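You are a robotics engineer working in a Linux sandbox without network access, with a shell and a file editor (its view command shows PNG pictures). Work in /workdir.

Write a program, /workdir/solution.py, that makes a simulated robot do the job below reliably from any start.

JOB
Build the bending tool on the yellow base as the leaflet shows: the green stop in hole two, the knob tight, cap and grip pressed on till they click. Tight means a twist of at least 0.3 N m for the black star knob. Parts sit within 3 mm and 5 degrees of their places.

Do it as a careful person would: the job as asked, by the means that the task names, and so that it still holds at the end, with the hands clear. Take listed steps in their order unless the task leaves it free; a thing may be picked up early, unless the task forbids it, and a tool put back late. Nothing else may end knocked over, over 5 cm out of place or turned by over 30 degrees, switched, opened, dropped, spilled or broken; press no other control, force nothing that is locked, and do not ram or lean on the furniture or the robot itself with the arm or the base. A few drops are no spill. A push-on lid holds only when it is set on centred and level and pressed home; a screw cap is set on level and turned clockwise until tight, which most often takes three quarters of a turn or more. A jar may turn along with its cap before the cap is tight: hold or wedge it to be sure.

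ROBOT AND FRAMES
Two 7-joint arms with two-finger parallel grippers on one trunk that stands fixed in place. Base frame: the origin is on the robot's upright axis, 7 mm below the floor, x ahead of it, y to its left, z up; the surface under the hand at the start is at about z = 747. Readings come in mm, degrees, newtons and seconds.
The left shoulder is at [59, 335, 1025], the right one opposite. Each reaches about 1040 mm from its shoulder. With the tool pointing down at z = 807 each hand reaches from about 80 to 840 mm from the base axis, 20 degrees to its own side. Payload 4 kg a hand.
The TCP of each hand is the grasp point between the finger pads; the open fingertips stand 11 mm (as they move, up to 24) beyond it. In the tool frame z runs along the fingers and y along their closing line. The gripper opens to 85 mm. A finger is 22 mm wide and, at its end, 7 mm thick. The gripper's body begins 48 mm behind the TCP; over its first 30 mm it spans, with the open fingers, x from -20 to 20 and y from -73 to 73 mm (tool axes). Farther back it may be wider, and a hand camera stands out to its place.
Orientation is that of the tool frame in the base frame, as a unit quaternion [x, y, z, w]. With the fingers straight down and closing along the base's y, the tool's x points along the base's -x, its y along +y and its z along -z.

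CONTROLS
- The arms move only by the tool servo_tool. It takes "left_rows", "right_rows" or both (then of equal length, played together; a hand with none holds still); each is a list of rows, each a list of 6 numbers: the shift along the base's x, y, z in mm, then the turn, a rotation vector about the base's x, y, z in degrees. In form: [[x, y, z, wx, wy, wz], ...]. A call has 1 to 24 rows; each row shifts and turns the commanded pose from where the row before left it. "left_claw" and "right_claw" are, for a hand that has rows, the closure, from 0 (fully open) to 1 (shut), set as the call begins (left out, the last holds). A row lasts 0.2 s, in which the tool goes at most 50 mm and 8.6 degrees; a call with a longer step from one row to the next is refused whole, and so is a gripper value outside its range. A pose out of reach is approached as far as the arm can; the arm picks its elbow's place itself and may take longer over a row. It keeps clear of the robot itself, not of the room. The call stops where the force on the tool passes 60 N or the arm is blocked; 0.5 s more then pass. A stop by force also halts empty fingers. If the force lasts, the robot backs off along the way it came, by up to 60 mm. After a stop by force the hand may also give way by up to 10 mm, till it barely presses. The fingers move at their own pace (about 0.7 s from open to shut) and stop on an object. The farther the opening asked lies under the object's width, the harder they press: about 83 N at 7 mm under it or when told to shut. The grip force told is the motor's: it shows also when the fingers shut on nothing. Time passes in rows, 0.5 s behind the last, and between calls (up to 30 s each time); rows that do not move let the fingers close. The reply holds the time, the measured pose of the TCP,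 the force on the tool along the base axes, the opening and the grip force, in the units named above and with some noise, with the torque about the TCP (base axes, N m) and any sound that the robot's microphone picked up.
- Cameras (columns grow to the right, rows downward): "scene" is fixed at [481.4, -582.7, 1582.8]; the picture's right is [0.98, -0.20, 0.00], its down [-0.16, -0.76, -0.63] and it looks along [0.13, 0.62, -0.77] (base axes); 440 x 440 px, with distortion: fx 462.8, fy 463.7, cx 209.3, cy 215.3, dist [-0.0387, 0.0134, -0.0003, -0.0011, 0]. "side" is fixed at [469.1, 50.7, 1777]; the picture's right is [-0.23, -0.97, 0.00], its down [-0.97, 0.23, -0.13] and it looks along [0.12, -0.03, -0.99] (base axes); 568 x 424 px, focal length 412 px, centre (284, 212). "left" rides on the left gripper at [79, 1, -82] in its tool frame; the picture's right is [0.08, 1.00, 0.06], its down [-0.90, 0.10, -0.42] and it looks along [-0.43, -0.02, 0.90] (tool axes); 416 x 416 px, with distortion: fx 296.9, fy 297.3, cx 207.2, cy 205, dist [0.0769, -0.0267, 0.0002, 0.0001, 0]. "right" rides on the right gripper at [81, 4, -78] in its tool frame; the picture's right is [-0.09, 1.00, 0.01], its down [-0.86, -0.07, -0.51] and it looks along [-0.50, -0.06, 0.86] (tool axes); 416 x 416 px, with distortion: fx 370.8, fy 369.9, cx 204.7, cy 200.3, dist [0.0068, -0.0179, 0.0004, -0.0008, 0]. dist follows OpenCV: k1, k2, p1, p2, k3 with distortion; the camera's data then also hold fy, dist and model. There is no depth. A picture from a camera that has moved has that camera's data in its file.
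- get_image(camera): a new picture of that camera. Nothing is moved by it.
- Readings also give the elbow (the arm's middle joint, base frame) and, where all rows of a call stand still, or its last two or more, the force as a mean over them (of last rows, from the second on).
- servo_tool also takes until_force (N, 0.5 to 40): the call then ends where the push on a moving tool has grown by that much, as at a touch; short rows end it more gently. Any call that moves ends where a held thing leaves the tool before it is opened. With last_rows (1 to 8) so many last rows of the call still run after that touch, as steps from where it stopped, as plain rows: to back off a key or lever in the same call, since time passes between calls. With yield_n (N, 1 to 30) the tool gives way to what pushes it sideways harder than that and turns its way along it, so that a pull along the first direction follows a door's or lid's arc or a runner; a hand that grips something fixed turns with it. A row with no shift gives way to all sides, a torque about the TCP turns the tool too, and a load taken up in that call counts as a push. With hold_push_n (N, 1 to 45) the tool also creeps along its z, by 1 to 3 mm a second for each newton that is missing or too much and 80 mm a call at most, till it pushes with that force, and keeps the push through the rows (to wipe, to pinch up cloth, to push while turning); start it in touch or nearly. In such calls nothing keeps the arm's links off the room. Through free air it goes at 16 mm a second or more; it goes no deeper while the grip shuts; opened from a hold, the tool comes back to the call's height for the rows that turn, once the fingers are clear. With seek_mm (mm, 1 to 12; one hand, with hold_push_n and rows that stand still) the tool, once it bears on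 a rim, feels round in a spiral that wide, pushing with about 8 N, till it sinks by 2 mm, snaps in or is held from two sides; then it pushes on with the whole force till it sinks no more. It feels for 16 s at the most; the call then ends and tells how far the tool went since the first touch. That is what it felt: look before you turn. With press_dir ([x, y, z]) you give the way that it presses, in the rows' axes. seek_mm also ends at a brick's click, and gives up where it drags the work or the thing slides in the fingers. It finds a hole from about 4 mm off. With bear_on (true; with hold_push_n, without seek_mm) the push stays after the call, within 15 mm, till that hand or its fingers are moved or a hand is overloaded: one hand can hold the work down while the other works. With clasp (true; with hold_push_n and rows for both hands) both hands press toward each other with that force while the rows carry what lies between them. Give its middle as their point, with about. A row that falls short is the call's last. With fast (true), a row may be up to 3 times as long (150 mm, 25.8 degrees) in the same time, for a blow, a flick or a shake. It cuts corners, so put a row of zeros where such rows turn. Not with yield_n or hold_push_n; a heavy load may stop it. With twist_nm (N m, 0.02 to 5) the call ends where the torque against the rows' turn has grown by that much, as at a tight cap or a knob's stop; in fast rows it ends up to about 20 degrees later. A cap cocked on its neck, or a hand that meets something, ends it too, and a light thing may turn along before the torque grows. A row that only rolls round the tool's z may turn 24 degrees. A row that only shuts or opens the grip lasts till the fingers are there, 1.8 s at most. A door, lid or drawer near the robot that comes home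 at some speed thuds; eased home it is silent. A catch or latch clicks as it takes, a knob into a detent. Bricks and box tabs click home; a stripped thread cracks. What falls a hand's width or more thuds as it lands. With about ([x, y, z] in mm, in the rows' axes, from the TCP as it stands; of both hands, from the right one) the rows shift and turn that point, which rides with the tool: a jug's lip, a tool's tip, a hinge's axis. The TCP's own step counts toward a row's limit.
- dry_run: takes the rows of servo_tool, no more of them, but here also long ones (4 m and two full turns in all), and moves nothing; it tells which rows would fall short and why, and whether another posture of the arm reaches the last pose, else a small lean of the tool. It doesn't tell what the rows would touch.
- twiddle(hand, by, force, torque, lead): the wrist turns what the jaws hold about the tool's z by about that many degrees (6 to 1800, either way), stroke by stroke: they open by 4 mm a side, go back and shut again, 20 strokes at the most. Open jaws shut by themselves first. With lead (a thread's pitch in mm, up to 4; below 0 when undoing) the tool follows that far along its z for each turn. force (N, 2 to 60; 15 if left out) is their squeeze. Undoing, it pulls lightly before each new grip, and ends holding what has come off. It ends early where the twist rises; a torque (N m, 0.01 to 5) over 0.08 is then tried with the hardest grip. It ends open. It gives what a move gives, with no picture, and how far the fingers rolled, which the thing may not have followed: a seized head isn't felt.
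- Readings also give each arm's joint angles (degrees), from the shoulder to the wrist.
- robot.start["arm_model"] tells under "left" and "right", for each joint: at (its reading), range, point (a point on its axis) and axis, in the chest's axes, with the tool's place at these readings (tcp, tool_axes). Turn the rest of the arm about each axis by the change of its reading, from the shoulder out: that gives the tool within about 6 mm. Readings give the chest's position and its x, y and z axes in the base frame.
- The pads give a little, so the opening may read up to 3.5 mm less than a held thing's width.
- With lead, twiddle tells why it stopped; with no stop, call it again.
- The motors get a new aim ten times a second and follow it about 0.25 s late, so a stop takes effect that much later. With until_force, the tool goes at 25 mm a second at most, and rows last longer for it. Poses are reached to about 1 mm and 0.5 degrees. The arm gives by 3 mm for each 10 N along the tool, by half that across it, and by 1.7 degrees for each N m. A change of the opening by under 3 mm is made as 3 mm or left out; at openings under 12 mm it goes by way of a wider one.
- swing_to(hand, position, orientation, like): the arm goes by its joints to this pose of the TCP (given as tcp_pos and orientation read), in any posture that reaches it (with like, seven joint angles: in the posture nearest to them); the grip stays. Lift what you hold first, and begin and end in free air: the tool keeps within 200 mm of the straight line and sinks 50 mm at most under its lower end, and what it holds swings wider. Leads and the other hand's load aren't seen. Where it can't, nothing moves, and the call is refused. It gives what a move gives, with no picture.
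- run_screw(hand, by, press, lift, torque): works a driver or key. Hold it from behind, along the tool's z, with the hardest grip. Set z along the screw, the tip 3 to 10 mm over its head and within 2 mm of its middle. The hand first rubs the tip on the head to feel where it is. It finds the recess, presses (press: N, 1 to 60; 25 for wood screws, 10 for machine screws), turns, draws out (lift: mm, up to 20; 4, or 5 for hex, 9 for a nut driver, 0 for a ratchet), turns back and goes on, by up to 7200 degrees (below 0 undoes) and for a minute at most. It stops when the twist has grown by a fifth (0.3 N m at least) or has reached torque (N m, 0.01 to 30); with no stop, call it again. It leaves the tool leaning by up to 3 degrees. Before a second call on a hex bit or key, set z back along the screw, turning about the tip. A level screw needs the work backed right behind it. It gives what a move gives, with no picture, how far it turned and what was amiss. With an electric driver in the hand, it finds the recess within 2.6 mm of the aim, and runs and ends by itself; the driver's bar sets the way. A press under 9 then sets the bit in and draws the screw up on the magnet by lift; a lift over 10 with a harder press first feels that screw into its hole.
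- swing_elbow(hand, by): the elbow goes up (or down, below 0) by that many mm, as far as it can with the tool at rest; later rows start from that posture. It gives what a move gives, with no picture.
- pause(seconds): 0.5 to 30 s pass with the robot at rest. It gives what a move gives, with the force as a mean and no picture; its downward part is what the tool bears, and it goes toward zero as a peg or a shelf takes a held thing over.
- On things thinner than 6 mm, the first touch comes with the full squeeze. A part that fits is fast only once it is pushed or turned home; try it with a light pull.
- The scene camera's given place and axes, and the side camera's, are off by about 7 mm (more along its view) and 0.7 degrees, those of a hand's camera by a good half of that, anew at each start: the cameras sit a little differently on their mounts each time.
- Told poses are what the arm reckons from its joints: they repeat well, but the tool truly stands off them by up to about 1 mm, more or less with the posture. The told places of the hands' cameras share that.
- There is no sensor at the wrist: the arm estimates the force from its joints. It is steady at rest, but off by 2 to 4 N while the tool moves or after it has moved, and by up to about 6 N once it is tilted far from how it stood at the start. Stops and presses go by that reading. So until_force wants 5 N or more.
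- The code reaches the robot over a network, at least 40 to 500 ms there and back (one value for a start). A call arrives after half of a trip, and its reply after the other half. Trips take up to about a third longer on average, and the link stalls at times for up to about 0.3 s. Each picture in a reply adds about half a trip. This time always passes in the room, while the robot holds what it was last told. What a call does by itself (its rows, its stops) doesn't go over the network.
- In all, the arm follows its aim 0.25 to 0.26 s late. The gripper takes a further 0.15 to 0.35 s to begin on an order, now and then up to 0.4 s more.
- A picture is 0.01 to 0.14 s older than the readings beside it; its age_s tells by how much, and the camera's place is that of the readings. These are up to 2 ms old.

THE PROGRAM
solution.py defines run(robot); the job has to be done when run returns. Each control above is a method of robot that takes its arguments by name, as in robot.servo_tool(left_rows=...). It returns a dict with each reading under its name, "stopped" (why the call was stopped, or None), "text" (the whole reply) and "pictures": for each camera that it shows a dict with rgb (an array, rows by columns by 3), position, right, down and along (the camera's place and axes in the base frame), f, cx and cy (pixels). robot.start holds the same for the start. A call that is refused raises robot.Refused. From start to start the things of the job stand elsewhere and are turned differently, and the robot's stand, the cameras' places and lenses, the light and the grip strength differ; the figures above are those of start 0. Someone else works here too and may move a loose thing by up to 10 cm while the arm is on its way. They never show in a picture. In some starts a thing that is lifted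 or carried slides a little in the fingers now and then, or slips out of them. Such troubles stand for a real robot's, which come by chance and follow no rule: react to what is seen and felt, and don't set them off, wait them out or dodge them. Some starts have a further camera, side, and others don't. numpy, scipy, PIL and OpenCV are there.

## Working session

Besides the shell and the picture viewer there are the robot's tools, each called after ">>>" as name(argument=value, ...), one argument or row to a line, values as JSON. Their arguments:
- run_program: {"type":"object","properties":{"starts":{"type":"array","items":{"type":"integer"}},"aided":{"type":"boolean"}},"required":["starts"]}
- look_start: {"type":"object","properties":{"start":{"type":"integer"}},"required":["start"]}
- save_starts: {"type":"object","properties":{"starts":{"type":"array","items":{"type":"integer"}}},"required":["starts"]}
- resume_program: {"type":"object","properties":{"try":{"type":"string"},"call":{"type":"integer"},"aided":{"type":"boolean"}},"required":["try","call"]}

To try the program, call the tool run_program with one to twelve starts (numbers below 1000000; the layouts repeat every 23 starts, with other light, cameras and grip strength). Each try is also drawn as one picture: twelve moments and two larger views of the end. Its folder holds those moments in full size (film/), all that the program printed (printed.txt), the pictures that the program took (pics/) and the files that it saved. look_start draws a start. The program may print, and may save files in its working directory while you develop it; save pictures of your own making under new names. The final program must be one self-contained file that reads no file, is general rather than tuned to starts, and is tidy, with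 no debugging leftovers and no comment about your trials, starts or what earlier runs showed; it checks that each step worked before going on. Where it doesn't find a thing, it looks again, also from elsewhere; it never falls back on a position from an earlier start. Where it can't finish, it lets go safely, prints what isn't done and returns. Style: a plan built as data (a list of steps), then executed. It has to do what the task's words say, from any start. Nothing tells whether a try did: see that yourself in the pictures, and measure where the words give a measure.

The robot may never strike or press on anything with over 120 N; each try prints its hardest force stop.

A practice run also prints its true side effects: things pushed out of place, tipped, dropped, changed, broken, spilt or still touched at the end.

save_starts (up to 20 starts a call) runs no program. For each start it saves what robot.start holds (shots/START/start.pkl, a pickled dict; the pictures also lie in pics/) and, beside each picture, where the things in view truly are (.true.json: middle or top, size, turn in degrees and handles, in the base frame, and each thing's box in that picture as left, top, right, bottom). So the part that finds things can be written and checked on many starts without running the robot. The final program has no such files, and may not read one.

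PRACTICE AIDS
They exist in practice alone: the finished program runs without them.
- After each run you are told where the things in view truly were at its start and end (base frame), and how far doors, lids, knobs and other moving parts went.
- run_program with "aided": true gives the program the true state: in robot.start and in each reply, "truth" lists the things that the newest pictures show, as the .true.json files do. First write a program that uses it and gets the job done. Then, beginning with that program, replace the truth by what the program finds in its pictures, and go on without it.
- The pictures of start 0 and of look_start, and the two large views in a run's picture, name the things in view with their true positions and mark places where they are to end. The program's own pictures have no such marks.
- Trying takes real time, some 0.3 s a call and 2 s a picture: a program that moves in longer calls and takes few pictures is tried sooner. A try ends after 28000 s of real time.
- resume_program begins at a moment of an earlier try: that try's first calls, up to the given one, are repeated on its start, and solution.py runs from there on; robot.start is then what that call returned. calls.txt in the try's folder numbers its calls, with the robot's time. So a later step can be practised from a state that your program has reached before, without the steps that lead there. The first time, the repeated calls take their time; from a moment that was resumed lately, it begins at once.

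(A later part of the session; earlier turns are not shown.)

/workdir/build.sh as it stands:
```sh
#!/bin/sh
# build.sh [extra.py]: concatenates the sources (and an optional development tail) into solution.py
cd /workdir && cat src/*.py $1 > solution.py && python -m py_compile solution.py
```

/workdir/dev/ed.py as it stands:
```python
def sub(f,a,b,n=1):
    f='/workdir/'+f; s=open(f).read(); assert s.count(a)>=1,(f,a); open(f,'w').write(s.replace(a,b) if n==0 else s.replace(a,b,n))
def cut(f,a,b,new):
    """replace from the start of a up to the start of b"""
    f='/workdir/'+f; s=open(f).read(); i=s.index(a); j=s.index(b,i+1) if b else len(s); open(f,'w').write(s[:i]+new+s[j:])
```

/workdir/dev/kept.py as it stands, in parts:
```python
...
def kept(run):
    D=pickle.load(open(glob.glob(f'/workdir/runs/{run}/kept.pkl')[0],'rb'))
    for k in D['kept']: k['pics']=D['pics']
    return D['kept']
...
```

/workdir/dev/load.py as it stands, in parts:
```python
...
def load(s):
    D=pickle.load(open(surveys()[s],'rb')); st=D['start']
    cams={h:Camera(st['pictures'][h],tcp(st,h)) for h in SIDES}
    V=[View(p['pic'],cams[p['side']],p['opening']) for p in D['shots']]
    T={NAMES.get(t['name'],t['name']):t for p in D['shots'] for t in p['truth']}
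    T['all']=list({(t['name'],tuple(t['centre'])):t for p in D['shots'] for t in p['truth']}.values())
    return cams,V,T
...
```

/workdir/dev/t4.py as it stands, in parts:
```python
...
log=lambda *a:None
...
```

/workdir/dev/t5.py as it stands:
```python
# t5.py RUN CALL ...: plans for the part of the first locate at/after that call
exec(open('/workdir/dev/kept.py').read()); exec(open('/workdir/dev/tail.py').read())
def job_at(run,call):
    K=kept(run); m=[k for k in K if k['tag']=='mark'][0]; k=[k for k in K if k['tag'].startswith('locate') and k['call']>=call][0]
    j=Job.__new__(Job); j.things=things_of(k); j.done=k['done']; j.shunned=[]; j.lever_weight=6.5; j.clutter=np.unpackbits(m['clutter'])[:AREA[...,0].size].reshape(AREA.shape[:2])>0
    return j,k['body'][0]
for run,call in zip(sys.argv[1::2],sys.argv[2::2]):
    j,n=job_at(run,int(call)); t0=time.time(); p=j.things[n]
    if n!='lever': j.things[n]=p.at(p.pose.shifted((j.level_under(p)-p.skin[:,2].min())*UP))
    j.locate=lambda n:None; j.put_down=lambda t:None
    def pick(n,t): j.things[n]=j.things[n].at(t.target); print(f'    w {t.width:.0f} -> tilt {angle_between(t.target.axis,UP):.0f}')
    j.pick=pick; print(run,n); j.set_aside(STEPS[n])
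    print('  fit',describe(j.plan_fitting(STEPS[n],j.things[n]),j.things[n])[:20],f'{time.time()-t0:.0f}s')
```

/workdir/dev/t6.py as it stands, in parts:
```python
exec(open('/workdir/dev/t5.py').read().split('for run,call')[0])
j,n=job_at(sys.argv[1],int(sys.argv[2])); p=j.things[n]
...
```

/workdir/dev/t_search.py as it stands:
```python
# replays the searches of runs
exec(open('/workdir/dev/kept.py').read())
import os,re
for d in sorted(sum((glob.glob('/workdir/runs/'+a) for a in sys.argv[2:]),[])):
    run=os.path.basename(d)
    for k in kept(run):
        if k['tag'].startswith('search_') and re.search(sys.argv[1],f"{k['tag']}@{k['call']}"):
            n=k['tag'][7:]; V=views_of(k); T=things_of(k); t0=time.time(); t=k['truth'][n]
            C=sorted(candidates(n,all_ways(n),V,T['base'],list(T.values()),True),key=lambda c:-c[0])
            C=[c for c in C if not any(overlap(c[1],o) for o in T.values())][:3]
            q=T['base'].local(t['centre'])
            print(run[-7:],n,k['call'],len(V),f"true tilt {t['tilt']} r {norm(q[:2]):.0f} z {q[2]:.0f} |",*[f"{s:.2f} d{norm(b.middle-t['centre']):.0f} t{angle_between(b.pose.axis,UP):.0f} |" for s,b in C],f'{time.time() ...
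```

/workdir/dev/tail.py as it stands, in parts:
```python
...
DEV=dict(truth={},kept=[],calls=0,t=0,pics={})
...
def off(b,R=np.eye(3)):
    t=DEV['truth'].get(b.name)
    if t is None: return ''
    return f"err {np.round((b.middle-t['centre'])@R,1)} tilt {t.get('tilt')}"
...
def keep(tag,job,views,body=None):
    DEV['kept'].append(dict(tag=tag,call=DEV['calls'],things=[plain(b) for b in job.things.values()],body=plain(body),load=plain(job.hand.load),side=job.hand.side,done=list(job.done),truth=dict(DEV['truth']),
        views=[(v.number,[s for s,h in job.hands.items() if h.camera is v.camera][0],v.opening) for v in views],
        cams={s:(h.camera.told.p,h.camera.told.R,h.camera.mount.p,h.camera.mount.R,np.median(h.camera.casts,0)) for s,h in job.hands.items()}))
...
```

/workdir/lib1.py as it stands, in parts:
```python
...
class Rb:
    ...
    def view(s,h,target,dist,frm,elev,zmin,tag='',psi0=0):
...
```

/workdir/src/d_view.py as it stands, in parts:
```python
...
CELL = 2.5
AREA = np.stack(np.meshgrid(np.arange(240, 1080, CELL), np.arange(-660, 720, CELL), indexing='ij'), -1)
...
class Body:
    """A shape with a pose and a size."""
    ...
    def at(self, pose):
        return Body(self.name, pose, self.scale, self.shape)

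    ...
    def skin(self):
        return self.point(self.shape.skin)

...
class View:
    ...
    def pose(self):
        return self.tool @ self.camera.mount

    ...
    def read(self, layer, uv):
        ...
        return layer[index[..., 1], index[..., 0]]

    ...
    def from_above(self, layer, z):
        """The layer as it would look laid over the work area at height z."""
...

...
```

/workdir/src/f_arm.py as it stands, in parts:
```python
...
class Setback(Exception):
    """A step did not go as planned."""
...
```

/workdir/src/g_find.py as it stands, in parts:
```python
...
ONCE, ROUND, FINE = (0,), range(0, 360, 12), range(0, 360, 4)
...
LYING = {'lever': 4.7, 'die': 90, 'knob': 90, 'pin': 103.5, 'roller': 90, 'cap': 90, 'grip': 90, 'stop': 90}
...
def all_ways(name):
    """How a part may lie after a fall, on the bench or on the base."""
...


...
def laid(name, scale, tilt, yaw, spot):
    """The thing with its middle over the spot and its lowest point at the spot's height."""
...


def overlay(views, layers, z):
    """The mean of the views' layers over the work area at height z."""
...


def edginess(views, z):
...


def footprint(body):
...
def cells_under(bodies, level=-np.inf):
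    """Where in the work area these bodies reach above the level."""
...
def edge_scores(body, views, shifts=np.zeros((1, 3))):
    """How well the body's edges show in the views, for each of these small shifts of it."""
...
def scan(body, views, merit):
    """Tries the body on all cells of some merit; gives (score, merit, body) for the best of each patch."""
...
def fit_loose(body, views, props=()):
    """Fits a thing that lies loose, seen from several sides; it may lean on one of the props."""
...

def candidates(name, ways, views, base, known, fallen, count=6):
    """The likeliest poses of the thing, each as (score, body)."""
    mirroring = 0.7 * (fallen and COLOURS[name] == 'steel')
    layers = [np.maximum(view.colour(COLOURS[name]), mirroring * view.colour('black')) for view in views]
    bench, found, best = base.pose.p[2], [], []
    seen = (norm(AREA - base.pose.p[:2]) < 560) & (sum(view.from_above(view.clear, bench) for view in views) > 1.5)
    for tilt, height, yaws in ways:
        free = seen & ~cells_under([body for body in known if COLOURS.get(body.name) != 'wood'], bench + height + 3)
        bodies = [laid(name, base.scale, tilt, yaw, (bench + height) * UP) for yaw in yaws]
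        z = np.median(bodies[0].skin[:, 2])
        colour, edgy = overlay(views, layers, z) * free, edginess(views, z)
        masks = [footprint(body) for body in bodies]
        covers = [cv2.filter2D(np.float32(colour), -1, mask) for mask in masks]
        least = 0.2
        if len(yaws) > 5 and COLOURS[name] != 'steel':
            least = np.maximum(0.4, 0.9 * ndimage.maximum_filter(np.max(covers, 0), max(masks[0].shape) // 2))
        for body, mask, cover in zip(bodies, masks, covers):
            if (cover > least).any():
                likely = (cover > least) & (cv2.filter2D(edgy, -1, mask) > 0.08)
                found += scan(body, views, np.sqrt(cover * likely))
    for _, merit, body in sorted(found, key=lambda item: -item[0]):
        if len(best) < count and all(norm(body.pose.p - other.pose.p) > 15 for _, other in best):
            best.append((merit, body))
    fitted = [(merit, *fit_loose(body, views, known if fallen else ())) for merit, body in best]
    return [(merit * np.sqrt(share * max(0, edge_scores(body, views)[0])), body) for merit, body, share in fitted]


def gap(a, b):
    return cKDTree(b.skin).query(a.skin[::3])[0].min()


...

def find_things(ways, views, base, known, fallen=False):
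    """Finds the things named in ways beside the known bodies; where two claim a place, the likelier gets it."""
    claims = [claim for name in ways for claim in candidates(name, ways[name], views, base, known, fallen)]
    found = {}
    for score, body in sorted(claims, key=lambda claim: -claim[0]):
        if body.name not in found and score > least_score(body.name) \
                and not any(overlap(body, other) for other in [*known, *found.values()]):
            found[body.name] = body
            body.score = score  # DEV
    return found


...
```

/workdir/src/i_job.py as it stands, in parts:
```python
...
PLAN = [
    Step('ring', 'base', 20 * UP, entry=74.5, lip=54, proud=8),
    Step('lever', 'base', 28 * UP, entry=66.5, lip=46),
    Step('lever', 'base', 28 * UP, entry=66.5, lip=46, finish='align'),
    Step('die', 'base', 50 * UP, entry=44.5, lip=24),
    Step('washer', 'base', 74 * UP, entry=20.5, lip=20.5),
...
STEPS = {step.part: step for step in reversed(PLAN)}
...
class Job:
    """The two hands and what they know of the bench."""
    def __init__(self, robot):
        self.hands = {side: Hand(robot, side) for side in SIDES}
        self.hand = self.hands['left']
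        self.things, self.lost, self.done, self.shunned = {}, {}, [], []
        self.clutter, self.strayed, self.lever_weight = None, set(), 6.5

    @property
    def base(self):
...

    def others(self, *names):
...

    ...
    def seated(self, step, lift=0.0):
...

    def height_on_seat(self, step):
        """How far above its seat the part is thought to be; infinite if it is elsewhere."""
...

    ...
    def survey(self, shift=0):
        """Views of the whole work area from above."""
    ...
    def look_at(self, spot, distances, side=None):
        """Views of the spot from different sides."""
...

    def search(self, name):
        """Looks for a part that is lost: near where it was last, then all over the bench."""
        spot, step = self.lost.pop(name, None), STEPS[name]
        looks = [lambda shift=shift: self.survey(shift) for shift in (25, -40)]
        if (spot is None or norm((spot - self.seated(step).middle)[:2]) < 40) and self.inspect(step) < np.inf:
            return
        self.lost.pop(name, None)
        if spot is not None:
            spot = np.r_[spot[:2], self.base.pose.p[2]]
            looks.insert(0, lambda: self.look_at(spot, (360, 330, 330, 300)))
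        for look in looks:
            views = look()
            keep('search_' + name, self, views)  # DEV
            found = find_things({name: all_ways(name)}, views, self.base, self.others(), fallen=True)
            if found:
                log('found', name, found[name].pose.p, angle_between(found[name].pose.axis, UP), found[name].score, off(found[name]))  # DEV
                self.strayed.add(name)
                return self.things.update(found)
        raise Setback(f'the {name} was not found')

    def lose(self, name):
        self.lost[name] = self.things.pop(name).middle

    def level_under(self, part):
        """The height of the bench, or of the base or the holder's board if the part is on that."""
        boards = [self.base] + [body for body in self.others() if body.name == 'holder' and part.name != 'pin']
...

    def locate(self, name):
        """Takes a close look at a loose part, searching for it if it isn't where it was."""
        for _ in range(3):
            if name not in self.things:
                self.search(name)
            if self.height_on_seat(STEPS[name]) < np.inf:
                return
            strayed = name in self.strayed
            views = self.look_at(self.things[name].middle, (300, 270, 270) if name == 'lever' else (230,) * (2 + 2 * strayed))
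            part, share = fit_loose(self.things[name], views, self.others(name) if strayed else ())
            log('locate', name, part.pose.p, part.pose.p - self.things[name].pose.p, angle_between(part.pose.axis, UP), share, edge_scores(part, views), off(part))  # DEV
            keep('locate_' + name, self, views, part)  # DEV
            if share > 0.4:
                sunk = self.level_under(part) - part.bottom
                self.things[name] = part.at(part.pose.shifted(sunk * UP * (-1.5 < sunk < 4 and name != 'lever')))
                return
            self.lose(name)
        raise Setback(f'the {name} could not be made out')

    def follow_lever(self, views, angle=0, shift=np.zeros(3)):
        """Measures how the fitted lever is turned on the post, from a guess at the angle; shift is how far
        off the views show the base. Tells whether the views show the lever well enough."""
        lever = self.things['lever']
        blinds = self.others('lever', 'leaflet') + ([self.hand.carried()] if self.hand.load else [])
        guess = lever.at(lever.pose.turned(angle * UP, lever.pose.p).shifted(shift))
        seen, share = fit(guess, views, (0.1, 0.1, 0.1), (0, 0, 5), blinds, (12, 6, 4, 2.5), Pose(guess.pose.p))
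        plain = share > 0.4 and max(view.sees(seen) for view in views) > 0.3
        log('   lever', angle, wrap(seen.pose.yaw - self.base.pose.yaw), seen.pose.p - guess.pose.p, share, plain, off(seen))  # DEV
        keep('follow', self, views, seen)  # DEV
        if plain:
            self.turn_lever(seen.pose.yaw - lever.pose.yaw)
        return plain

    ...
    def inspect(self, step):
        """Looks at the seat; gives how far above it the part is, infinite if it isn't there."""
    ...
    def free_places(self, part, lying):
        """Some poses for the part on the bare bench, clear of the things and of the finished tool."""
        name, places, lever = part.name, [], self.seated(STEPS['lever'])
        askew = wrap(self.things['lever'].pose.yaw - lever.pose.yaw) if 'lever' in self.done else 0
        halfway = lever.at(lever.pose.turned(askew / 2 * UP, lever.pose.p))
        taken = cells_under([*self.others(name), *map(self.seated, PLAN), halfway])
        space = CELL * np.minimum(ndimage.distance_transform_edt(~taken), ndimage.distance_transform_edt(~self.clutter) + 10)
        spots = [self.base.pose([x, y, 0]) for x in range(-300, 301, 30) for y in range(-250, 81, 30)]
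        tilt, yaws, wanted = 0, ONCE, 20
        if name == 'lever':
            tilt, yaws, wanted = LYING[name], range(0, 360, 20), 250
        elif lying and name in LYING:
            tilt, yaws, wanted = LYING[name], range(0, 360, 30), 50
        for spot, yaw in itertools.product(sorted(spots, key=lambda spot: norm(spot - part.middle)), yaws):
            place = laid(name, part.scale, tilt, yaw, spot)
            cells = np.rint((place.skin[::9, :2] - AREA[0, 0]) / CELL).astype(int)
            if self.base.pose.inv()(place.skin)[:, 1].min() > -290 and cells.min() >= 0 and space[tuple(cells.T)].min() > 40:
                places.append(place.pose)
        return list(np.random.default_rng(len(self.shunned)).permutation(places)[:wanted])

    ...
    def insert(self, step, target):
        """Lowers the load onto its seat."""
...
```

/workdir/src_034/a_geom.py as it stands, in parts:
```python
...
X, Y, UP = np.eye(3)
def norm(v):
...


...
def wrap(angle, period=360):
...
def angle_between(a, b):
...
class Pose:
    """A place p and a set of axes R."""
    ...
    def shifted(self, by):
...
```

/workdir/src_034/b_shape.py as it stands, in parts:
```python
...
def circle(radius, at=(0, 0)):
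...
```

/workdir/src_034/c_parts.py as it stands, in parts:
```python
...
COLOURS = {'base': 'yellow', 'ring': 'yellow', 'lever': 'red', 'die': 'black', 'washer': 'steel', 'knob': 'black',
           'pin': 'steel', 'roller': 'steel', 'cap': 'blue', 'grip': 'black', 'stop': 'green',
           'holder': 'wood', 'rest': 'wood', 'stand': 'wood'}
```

```bash
cd /workdir && export OMP_NUM_THREADS=1 && python - <<'EOF'
exec(open('dev/ed.py').read())
cut('src/g_find.py','def candidates(','def gap(a, b)','''def candidates(name, ways, views, base, known, clutter, count=6):
    """The likeliest poses of the thing, each as (score, body). A lost part is sought with a map of the
    clutter, where it is less likely to be; it may lean on something, and steel may mirror the dark."""
    bench, found, best, lost = base.pose.p[2], [], [], clutter is not None
    mirroring = 0.8 * (lost and COLOURS[name] == 'steel')
    layers = [np.maximum(view.colour(COLOURS[name]), mirroring * view.colour('black')) for view in views]
    trust = 1.25 - 0.5 * ndimage.binary_dilation(clutter | cells_under(known, bench + 2), iterations=3) if lost else 1
    seen = (norm(AREA - base.pose.p[:2]) < 560) & (sum(view.from_above(view.clear, bench) for view in views) > 1.5)
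    for tilt, height, yaws in ways:
        free = seen & ~cells_under([body for body in known if COLOURS.get(body.name) != 'wood'], bench + height + 3)
        bodies = [laid(name, base.scale, tilt, yaw, (bench + height) * UP) for yaw in yaws]
        z = np.median(bodies[0].skin[:, 2])
        colour, edgy = overlay(views, layers, z) * free, edginess(views, z)
        masks = [footprint(body) for body in bodies]
        covers = [cv2.filter2D(np.float32(colour), -1, mask) for mask in masks]
        least = 0.2
        if len(yaws) > 5 and COLOURS[name] != 'steel':
            least = np.maximum(0.4, 0.9 * ndimage.maximum_filter(np.max(covers, 0), max(masks[0].shape) // 2))
        for body, mask, cover in zip(bodies, masks, covers):
            if (cover > least).any():
                likely = (cover > least) & (cv2.filter2D(edgy, -1, mask) > 0.08)
                found += scan(body, views, np.sqrt(cover * likely) * trust)
    for _, merit, body in sorted(found, key=lambda item: -item[0]):
        if len(best) < count and all(norm(body.pose.p - other.pose.p) > 15 for _, other in best):
            best.append((merit, body))
    fitted = [(merit, *fit_loose(body, views, known if lost else ())) for merit, body in best]
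    return [(merit * np.sqrt(share * max(0, edge_scores(body, views)[0])), body) for merit, body, share in fitted]


''')
sub('src/g_find.py','def find_things(ways, views, base, known, fallen=False):','def find_things(ways, views, base, known, clutter=None):')
sub('src/g_find.py','views, base, known, fallen)]','views, base, known, clutter)]')
sub('src/i_job.py','self.others(), fallen=True)','self.others(), self.clutter)')
sub('dev/t_search.py',"list(T.values()),True)","list(T.values()),CL)")
sub('dev/t_search.py',"    for k in kept(run):\n","    K=kept(run); CL=np.unpackbits([k for k in K if k['tag']=='mark'][0]['clutter'])[:AREA[...,0].size].reshape(AREA.shape[:2])>0\n    for k in K:\n")
EOF
./build.sh dev/tail.py; (timeout 560 python dev/t_search.py 'pin@(7|8)..$|[^n]@' 035_start22 '035_start2[3-7]' > /tmp/a.txt &  timeout 560 python dev/t_search.py '(?<!lever)@' '035_start2[89]' '035_start3*' '034_*' > /tmp/b.txt; wait); cat /tmp/a.txt /tmp/b.txt | sed 's/true tilt/T/; s/start//' | cut -d'|' -f1-3
```

```text
22 grip 190 4 T 90 r 140 z 13 | 0.85 d1 t90 | 0.83 d1 t90 
22 washer 417 4 T 0 r 122 z 3 | 0.72 d1 t0 | 0.22 d15 t0 
22 pin 703 4 T 104 r 173 z 9 | 0.29 d1 t103 | 0.29 d245 t132 
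22 pin 760 18 T 104 r 173 z 9 | 0.21 d630 t103 | 0.20 d642 t95 
22 pin 817 18 T 104 r 173 z 9 | 0.32 d0 t103 | 0.15 d644 t103 
22 pin 850 4 T 104 r 173 z 9 | 0.15 d643 t104 | 0.13 d654 t104 
25 ring 135 4 T 0 r 169 z 5 | 0.87 d1 t0 | 0.32 d157 t36 
25 washer 400 4 T 0 r 164 z 4 | 0.81 d2 t0 | 0.29 d228 t0 
25 knob 502 4 T 90 r 354 z 19 | 0.66 d1 t90 | 0.32 d4 t59 
25 knob 601 4 T 180 r 137 z 13 | 0.64 d1 t180 | 0.37 d4 t0 
26 ring 135 4 T 0 r 243 z 7 | 0.52 d1 t0 | 0.33 d5 t17 
26 washer 428 4 T 0 r 195 z 6 | 0.50 d1 t0 | 0.15 d259 t0 
26 knob 529 4 T 90 r 162 z 19 | 0.65 d1 t90 | 0.46 d13 t90 
26 roller 933 4 T 90 r 259 z 16 | 0.52 d1 t90 | 0.31 d5 t0 
26 cap 1185 4 T 90 r 138 z 12 | 0.77 d0 t90 | 0.39 d6 t0 
26 cap 1244 4 T 0 r 168 z 7 | 0.86 d1 t0 | 0.50 d2 t90 
26 grip 1371 4 T 90 r 187 z 13 | 0.92 d1 t90 | 0.32 d273 t155 
27 ring 134 4 T 17 r 247 z 12 | 0.52 d2 t14 | 3s
27 die 409 4 T 0 r 176 z 12 | 0.81 d1 t0 | 0.39 d11 t0 
27 knob 559 4 T 0 r 130 z 12 | 0.79 d1 t0 | 0.49 d1 t180 
27 knob 596 4 T 0 r 124 z 12 | 0.75 d2 t0 | 0.49 d3 t180 
27 pin 833 4 T 0 r 74 z 44 | 0.31 d2 t0 | 0.28 d384 t103 
27 roller 950 4 T 0 r 153 z 10 | 0.79 d1 t0 | 0.37 d5 t90 
27 cap 1069 4 T 180 r 285 z 7 | 0.89 d2 t180 | 0.30 d19 t0 
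_1 die 255 4 T 0 r 403 z 12 | 0.90 d1 t0 | 0.38 d15 t0 
10 roller 584 4 T 0 r 155 z 9 | 0.74 d1 t0 | 0.30 d6 t90 
12 die 491 4 T 0 r 123 z 12 | 0.88 d1 t0 | 0.25 d12 t90 
12 roller 930 4 T 90 r 105 z 16 | 0.53 d0 t90 | 0.25 d4 t0 
12 roller 987 18 T 90 r 105 z 16 | 0.58 d1 t90 | 0.34 d9 t0 
17 ring 133 4 T 0 r 265 z 7 | 0.55 d0 t0 | 0.38 d8 t0 
17 stop 818 4 T 90 r 117 z 14 | 0.79 d0 t90 | 0.67 d13 t90 
22 die 280 4 T 0 r 192 z 12 | 0.83 d1 t0 | 0.53 d7 t0 
_7 ring 131 4 T 0 r 134 z 4 | 0.88 d1 t0 | 0.46 d6 t0 
28 washer 498 4 T 16 r 265 z 11 | 0.51 d2 t15 | 0.14 d121 t0 
28 knob 640 4 T 180 r 329 z 12 | 0.75 d0 t180 | 0.64 d10 t0 
31 grip 186 4 T 90 r 142 z 13 | 0.88 d1 t90 | 0.85 d1 t90 
31 cap 893 4 T 0 r 183 z 56 | 0.86 d50 t180 | 0.11 d42 t0 
32 ring 137 4 T 0 r 215 z 4 | 0.91 d2 t0 | 0.28 d14 t0 
32 ring 174 4 T 0 r 198 z 4 | 0.88 d1 t0 | 0.26 d16 t0 
32 knob 543 18 T 0 r 299 z 12 | 0.77 d1 t0 | 0.53 d1 t180 
32 pin 807 4 T 0 r 112 z 23 | 0.55 d1 t0 | 0.20 d284 t103 
32 roller 923 4 T 90 r 303 z 15 | 0.60 d1 t90 | 0.27 d10 t0 
32 cap 1033 4 T 90 r 222 z 11 | 0.76 d1 t90 | 0.10 d30 t0 
32 cap 1157 18 T 180 r 373 z 7 | 0.96 d2 t180 | 0.88 d2 t180 
34 ring 133 4 T 0 r 185 z 7 | 0.49 d1 t0 | 0.22 d12 t0 
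35 ring 133 4 T 0 r 200 z 6 | 0.52 d1 t0 | 0.23 d15 t0 
35 die 402 4 T 90 r 379 z 24 | 0.69 d1 t90 | 0.44 d12 t0 
35 washer 502 4 T 0 r 206 z 11 | 0.50 d1 t0 | 0.38 d2 t0 
35 roller 1036 4 T 90 r 127 z 16 | 0.65 d1 t90 | 0.36 d3 t0 
35 grip 1258 4 T 90 r 348 z 13 | 0.76 d1 t90 | 0.75 d1 t90 
36 die 337 4 T 90 r 299 z 25 | 0.66 d1 t90 | 0.34 d241 t90 
36 washer 440 4 T 9 r 203 z 8 | 0.44 d1 t0 | 0.28 d278 t0 
36 washer 516 4 T 0 r 154 z 3 | 0.76 d1 t0 | 0.17 d21 t0 
36 knob 626 4 T 0 r 162 z 14 | 0.45 d0 t0 | 0.40 d1 t7 
36 pin 862 4 T 104 r 313 z 9 | 0.30 d1 t104 | 0.22 d379 t104 
```

```bash
cd /workdir && export OMP_NUM_THREADS=1 && python - <<'EOF'
exec(open('dev/ed.py').read())
cut('src/i_job.py','    def search(self, name):','    def lose(self, name)','''    def search(self, name):
        """Looks for a part that is lost: on its seat, near where it was last, then all over the bench."""
        spot, step, mistaken = self.lost.pop(name, None), STEPS[name], []
        looks = [lambda side=side: self.survey(side * self.chance.uniform(15, 55)) for side in (1, -1)]
        if (spot is None or norm((spot - self.seated(step).middle)[:2]) < 40) and self.inspect(step) < np.inf:
            return
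        if spot is not None:
            looks.insert(0, lambda: self.look_at(np.r_[spot[:2], self.base.pose.p[2]], (360, 330, 330, 300)))
        self.strayed.add(name)
        for look in looks:
            views = look()
            keep('search_' + name, self, views)  # DEV
            for _ in range(3):
                found = find_things({name: all_ways(name)}, views, self.base, self.others() + mistaken, self.clutter)
                if not found:
                    break
                log('found', name, found[name].pose.p, angle_between(found[name].pose.axis, UP), found[name].score, off(found[name]))  # DEV
                self.things.update(found)
                if self.examine(name):
                    return
                mistaken.append(found[name])
        self.lost[name] = spot
        raise Setback(f'the {name} was not found')

''')
cut('src/i_job.py','    def locate(self, name):','    def follow_lever(','''    def examine(self, name):
        """Takes a close look at a loose part; tells whether it is there."""
        strayed = name in self.strayed
        views = self.look_at(self.things[name].middle, (300, 270, 270) if name == 'lever' else (230,) * (2 + 2 * strayed))
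        part, share = fit_loose(self.things[name], views, self.others(name) if strayed else ())
        log('locate', name, part.pose.p, part.pose.p - self.things[name].pose.p, angle_between(part.pose.axis, UP), share, edge_scores(part, views), off(part))  # DEV
        keep('locate_' + name, self, views, part)  # DEV
        if share > (0.3 if name == 'pin' else 0.4):
            sunk = self.level_under(part) - part.bottom
            self.things[name] = part.at(part.pose.shifted(sunk * UP * (-1.5 < sunk < 4 and name != 'lever')))
        else:
            self.lose(name)
        return name in self.things

    def locate(self, name):
        """Makes sure where a part is, searching for it if it isn't where it was."""
        if name not in self.things or self.height_on_seat(STEPS[name]) == np.inf and not self.examine(name):
            self.search(name)

''')
sub('src/i_job.py',"        self.clutter, self.strayed, self.lever_weight = None, set(), 6.5\n","        self.clutter, self.strayed, self.lever_weight = None, set(), 6.5\n        self.chance = np.random.default_rng(0)\n")
sub('src/i_job.py',"np.random.default_rng(len(self.shunned)).permutation(places)","self.chance.permutation(places)")
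sub('src/g_find.py',"known, clutter, count=6):","known, clutter):")
sub('src/g_find.py',"if len(best) < count and","if len(best) < 6 + 4 * lost and")
sub('dev/t5.py',"j.shunned=[];","j.shunned=[]; j.chance=np.random.default_rng(0);")
EOF
grep -n "shunned" dev/t4.py; grep -n "self.lost" src/*.py; cat dev/t4.py
```

```text
10:    j=Job.__new__(Job); j.things={n:Body(n,Pose(p,R),k) for n,p,R,k in th}; j.done=[]; j.shunned=[]; j.clutter=cl; j.lever_weight=6.5
src/i_job.py:46:        self.things, self.lost, self.done, self.shunned = {}, {}, [], []
src/i_job.py:149:        spot, step, mistaken = self.lost.pop(name, None), STEPS[name], []
src/i_job.py:168:        self.lost[name] = spot
src/i_job.py:172:        self.lost[name] = self.things.pop(name).middle
src/i_job.py:654:        for name in [*self.lost, step.part]:
src/i_job.py:690:            self.lost[hand.load.name], hand.load = hand.carried().middle, None
exec(open('/workdir/dev/load.py').read())
exec(open('/workdir/dev/tail.py').read())
log=lambda *a:None
for s in [int(a) for a in sys.argv[1:]]:
    f=f'/workdir/dev/things{s}.pkl'
    if not os.path.exists(f):
        cams,V,T,b=loadcal(s); L=find_leaflet(V[:18],b); F=find_things(USUAL_WAYS,V,b,[b,L]); bs=[b,L,*F.values()]
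        pickle.dump(([plain(x) for x in bs],(edginess(V[:18], b.pose.p[2]) > 0.3) & ~ndimage.binary_dilation(cells_under(bs), iterations=12)),open(f,'wb'))
    th,cl=pickle.load(open(f,'rb'))
    j=Job.__new__(Job); j.things={n:Body(n,Pose(p,R),k) for n,p,R,k in th}; j.done=[]; j.shunned=[]; j.clutter=cl; j.lever_weight=6.5
    j.locate=lambda n:None
    def over(t,n): return [int(round(moment(t.side,p@t.hold,10))) for p in (j.things[n].pose,t.target)]
    def pick(n,t):
        if n=='lever': out.append(f'aside {t.side[0]} {t.cost:.1f}/{angle_between((t.target@t.hold).axis,-UP):.0f} {over(t,n)} strain {strain(t.side,j.things[n].pose@t.hold):.1f} {strain(t.side,t.target@t.hold):.1f} w{t.width:.0f} turn {wrap(t.target.yaw-j.things[n].pose.yaw):.0f}')
        j.things[n]=j.things[n].at(t.target)
    j.pick=pick; j.put_down=lambda t:None; out=[]; t00=time.time()
    for step in [s for s in PLAN if s.finish not in('align','straighten')]:
        if step.part=='lever': j.make_way()
        j.set_aside(step); t0=time.time(); t=j.plan_fitting(step,j.things[step.part]); t1=time.time()-t0
        out.append(f'{step.part} {t.side[:1]} {t.cost:.1f}/{angle_between((t.target@t.hold).axis,-UP) if t.side else 0:.0f}')
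        if step.part=='lever' and t.side: out.append(str(over(t,'lever'))+f' askew {wrap(t.target.yaw-j.base.pose.yaw):.0f}')
        if t.cost>2.6 and not os.environ.get('L'): print(s,step.part,describe(t,j.things[step.part]),f'{t1:.1f}s')
        j.things[step.part]=j.seated(step); j.done.append(step.part)
        if step.part=='lever':
            p=plan_push(j.room('lever'),j.seated(step,30),30,[]); out.append(f'(push {p and p[0][0]} {p and angle_between(p[1].axis,-UP):.0f} {p and effort(*p,60,[]):.1f})')
            if os.environ.get('L'): break
        if step.part=='knob':
            p=plan_stroke(j.room('knob'),j.seated(step,8.3),[]); out.append(f'(stroke {p[0][0]} {p[2]} {angle_between(p[1].axis,-UP):.0f})')
    print(s,' | '.join(out),f'{time.time()-t00:.0f}s',flush=True)
```

```bash
cd /workdir && export OMP_NUM_THREADS=1 && python - <<'EOF'
exec(open('dev/ed.py').read())
sub('src/i_job.py',"spot, step, mistaken = self.lost.pop(name, None),","spot, step, mistaken = self.lost.get(name),")
sub('dev/t4.py',"j.shunned=[];","j.shunned=[]; j.chance=np.random.default_rng(0);")
EOF
./build.sh dev/tail.py; ls dev/things*.pkl | tr '\n' ' ' | sed 's/dev.things//g; s/.pkl//g'; echo; (L=1 timeout 550 python dev/t4.py 28 5 23 10 & L=1 timeout 550 python dev/t4.py 29 17 6 22; wait) | sed 's/ring [lr] [0-9./]* | //'
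```

```text
0 1 10 11 12 13 14 15 16 17 18 19 2 20 21 22 23 25 26 27 28 29 3 31 32 34 35 36 4 5 6 7 8 9 
28 aside r 8.9/24 [37, 21] strain 0.2 1.0 w12 turn 1 | lever r 1.6/10 | [25, 30] askew -30 | (push l 16 0.1) 13s
29 aside r 3.7/24 [35, 29] strain 0.0 0.2 w11 turn 6 | lever r 1.1/20 | [32, 31] askew 0 | (push l 16 0.1) 15s
5 aside r 9.0/24 [37, 21] strain 0.2 1.0 w12 turn 1 | lever r 1.7/10 | [25, 30] askew -30 | (push l 16 0.1) 13s
17 lever r 2.0/20 | [33, 30] askew -30 | (push l 16 0.1) 27s
6 aside r 3.7/24 [35, 29] strain 0.0 0.2 w11 turn 6 | lever r 1.1/20 | [32, 31] askew 0 | (push l 16 0.1) 22s
23 lever r 2.3/10 | [28, 30] askew -60 | (push l 16 0.1) 59s
22 lever r 1.0/30 | [34, 28] askew 0 | (push l 16 0.1) 21s
10 aside r 2.2/5 [32, 29] strain 0.0 0.0 w34 turn 86 | lever l 2.1/0 | [32, 30] askew -90 | (push l 16 0.1) 45s
```

```bash
cd /workdir && ./lg 035_start28 175 330 "hover|parked|track|sight" | head -40; ls runs/035_start28/ runs/035_start28/film | head -30
```

```text
177 locate die [565.33 -126.82 739.66] [0.48 0.69 0.54] 0.36 0.67 [0.76] err [0.3 -0.8 0.1] tilt 0
184 locate knob [736.54 -91.95 739.39] [0.14 -0.2 0.53] 0.00 0.80 [0.75] err [0.5 -1. -0.2] tilt 0
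191 locate cap [688.25 -212.21 739.41] [0.16 -0.13 1.41] 0.00 0.62 [0.78] err [0.3 -0.2 -0.3] tilt 0
201 locate lever [817.26 57.78 743.39] [-0.18 0.14 0.05] 0.03 0.59 [0.76] err [0.2 -1.2 -0.4] tilt 0
201 aside lever inf right cost 9.53 pick yaw 9 slant 24 [689. 22. 23. 48. -17.] place [377. 152. 741.] yaw 8 slant 24 [346. 53. 104. 27. -138.]
213 shut -0.18 12.60 12.45 87.4 [0.32 0.32 -0.] 0.60 err [1.3 0. -0.4] tilt 0
214 HEAVY 0 [-4.31 -0.77 8.52] [1.1 1.9 -6.9]
218 hold 1.63 [-2.8 0.11 1.52] 0.58 12.60 -6.80 err [0.5 0.6 -0.5] tilt 1
218 SLID err [1.4 0.4 -3.7] tilt 1
227 !! reach ['left_joint angles: [-50.2, 19.7, -26.2, 82.1, 8.7, 80.5, -5.9]', 'right_joint angles: [101.1, 38.2, 72.0, 113.2, 134.6, -41.6, -175.4]', "right hand out of
227 SETBACK the right hand was stopped (out of reach) 
230 !! reach ['left_joint angles: [-50.2, 19.7, -26.2, 82.1, 8.7, 80.5, -5.9]', 'right_joint angles: [101.1, 38.2, 72.0, 113.2, 134.6, -41.6, -175.4]', "right hand out of
230 SETBACK the right hand was stopped (out of reach) 
231 UNWIND right [15.2 33.3 81.6 84.2 147.2 -90.3 -145.5]
232 == step 1 lever
239 locate die [565.42 -126.58 740.18] [0.09 0.23 0.91] 0.36 0.64 [0.73] err [0.4 -0.5 0.6] tilt 0
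246 locate knob [736.47 -91.71 739.37] [-0.06 0.24 0.26] 0.00 0.81 [0.81] err [0.5 -0.7 -0.2] tilt 0
253 locate cap [688.42 -212.15 739.16] [0.16 0.06 0.06] 0.00 0.64 [0.81] err [0.4 -0.1 -0.6] tilt 0
263 locate lever [375.17 151.71 741.04] [-1.06 -1.61 -7.03] 4.78 0.78 [0.83] err [0.9 -0.2 -0.1] tilt 5
263 fit lever right cost 0.55 pick yaw 101 slant 15 [474. 46. 6. 27. 53.] place [647. 33. 768.] yaw 96 slant 10 [650. 31. 6. 63. 72.]
275 shut -0.57 37.70 37.86 87.6 [0.22 -0.01 0.] 0.61 err [1.1 -0.8 -0.1] tilt 5
279 hold 0.05 [-0.01 0.24 1.42] 0.81 37.70 -7.50 err [-0.6 1.3 0.] tilt 5
282 INJECT drop lever [541.1 -4.4 862.9]
282 SETBACK injected 
286 == step 1 lever
299 found lever [515.41 92.43 741.02] 4.72 0.70 err [1.2 -0.5 -0.] tilt 5
306 locate die [565.27 -127.01 739.21] [-0.16 -0.42 -0.06] 0.36 0.60 [0.66] err [0.2 -1. -0.3] tilt 0
313 locate knob [736.56 -91.8 739.12] [0.08 -0.09 0.02] 0.00 0.83 [0.78] err [0.6 -0.8 -0.4] tilt 0
320 locate cap [688.21 -212.21 739.15] [-0.21 -0.06 0.04] 0.00 0.60 [0.78] err [0.2 -0.2 -0.6] tilt 0
runs/035_start28/:
calls.txt
film
film.png
kept.pkl
log.txt
pics
printed.txt
solution.py

runs/035_start28/film:
00_0s.png
01_50s.png
02_87s.png
03_180s.png
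04_279s.png
05_398s.png
06_620s.png
07_811s.png
08_998s.png
09_1227s.png
10_1459s.png
11_1791s.png
```

```bash
cd /workdir && export OMP_NUM_THREADS=1 && cat > dev/t9.py <<'EOF'
exec(open('/workdir/dev/load.py').read())
exec(open('/workdir/dev/tail.py').read())
ims=[]
for s in sys.argv[1:]:
    th,cl=pickle.load(open(f'/workdir/dev/things{s}.pkl','rb'))
    j=Job.__new__(Job); j.things={n:Body(n,Pose(p,R),k) for n,p,R,k in th}; j.done=[]; j.shunned=[]; j.chance=np.random.default_rng(0); j.clutter=cl; j.lever_weight=6.5
    im=np.full((*AREA.shape[:2],3),255,np.uint8); im[cl]=(200,200,255)
    im[cells_under(map(j.seated,PLAN))]=(150,255,150)
    im[cells_under(j.others())]=(90,90,90); L=j.things['lever']; im[cells_under([L])]=(0,0,255)
    P=j.free_places(L,False); print(s,len(P),L.pose.p,L.pose.yaw,j.base.pose.p,j.base.pose.yaw)
    im=cv2.resize(im,None,fx=2,fy=2,interpolation=cv2.INTER_NEAREST)
    px=lambda p: tuple(np.int32((p[:2]-AREA[0,0])/CELL*2)[::-1].tolist())
    for p in P:
        if abs(wrap(p.yaw-L.pose.yaw))<70: cv2.line(im,px(p.p),px(p(175*X)),(255,100,0),1); cv2.circle(im,px(p(175*X)),3,(255,0,0),-1)
    ims.append(im[::-1,::-1])
cv2.imwrite('/workdir/pics/m.png',np.vstack(ims))
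EOF
python dev/t9.py 28
```

```text
28 31 [817.43  57.65 743.34] -80.76323321177584 [647.24  32.53 739.11] -83.70212510955298
```

View /workdir/pics/m.png

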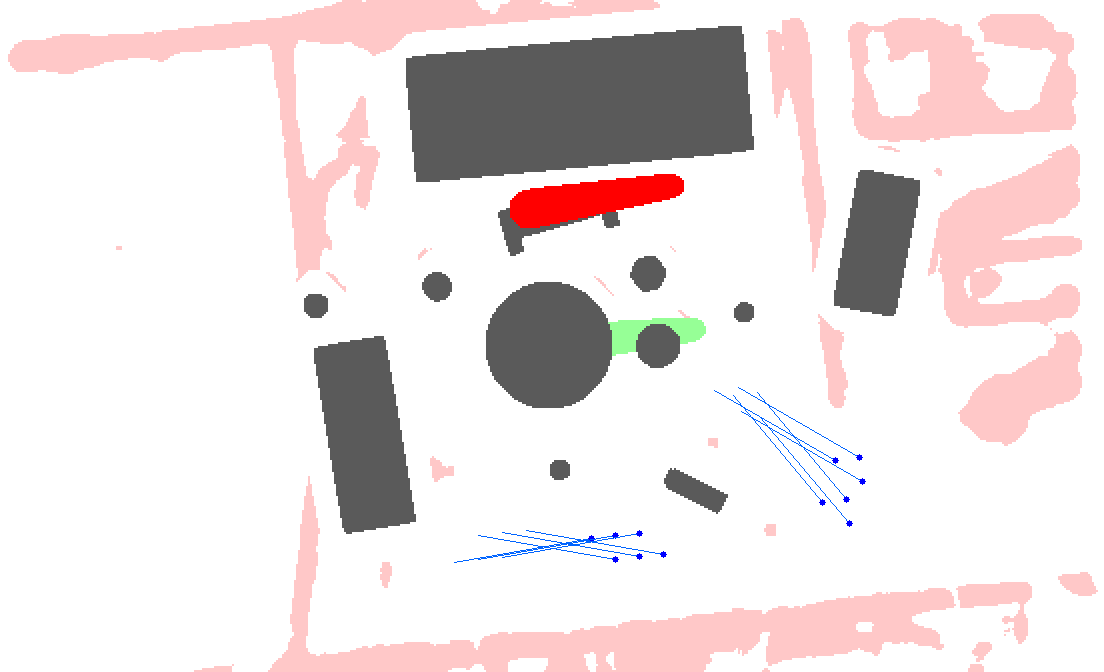

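```bash
cd /workdir && export OMP_NUM_THREADS=1 && python - <<'EOF'
exec(open('dev/ed.py').read())
sub('src/i_job.py',"""        tilt, yaws, wanted = 0, ONCE, 20
        if name == 'lever':
            tilt, yaws, wanted = LYING[name], range(0, 360, 20), 250
""","""        tilt, yaws, wanted, margin = 0, ONCE, 20, 40
        if name == 'lever':
            tilt, yaws, wanted, margin = LYING[name], range(0, 360, 20), 250, 20
""")
sub('src/i_job.py',"space[tuple(cells.T)].min() > 40:","space[tuple(cells.T)].min() > margin:")
EOF
./build.sh dev/tail.py;  (L=1 timeout 550 python dev/t4.py 28 5 23 10 & L=1 timeout 550 python dev/t4.py 29 17 6 22; wait) | sed 's/ring [lr] [0-9./]* | //'
```

```text
29 aside r 3.6/24 [35, 29] strain 0.0 0.1 w11 turn 6 | lever r 1.1/20 | [32, 31] askew 0 | (push l 16 0.1) 20s
28 aside r 5.1/32 [36, 29] strain 0.2 0.4 w12 turn -39 | lever r 1.6/10 | [34, 30] askew -30 | (push l 16 0.1) 20s
5 aside r 5.2/32 [36, 29] strain 0.2 0.4 w12 turn -39 | lever r 1.6/10 | [34, 30] askew -30 | (push l 16 0.1) 20s
17 lever r 2.0/20 | [33, 30] askew -30 | (push l 16 0.1) 27s
6 aside r 3.6/24 [35, 29] strain 0.0 0.1 w11 turn 6 | lever r 1.1/20 | [32, 31] askew 0 | (push l 16 0.1) 21s
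22 lever r 1.0/30 | [34, 28] askew 0 | (push l 16 0.1) 20s
23 lever r 2.3/10 | [28, 30] askew -60 | (push l 16 0.1) 68s
10 aside r 2.1/5 [32, 28] strain 0.0 0.0 w34 turn 106 | lever l 2.0/10 | [31, 30] askew -75 | (push l 16 0.1) 37s
```

```bash
cd /workdir && ./build.sh dev/tail.py
```

```text
(no output)
```

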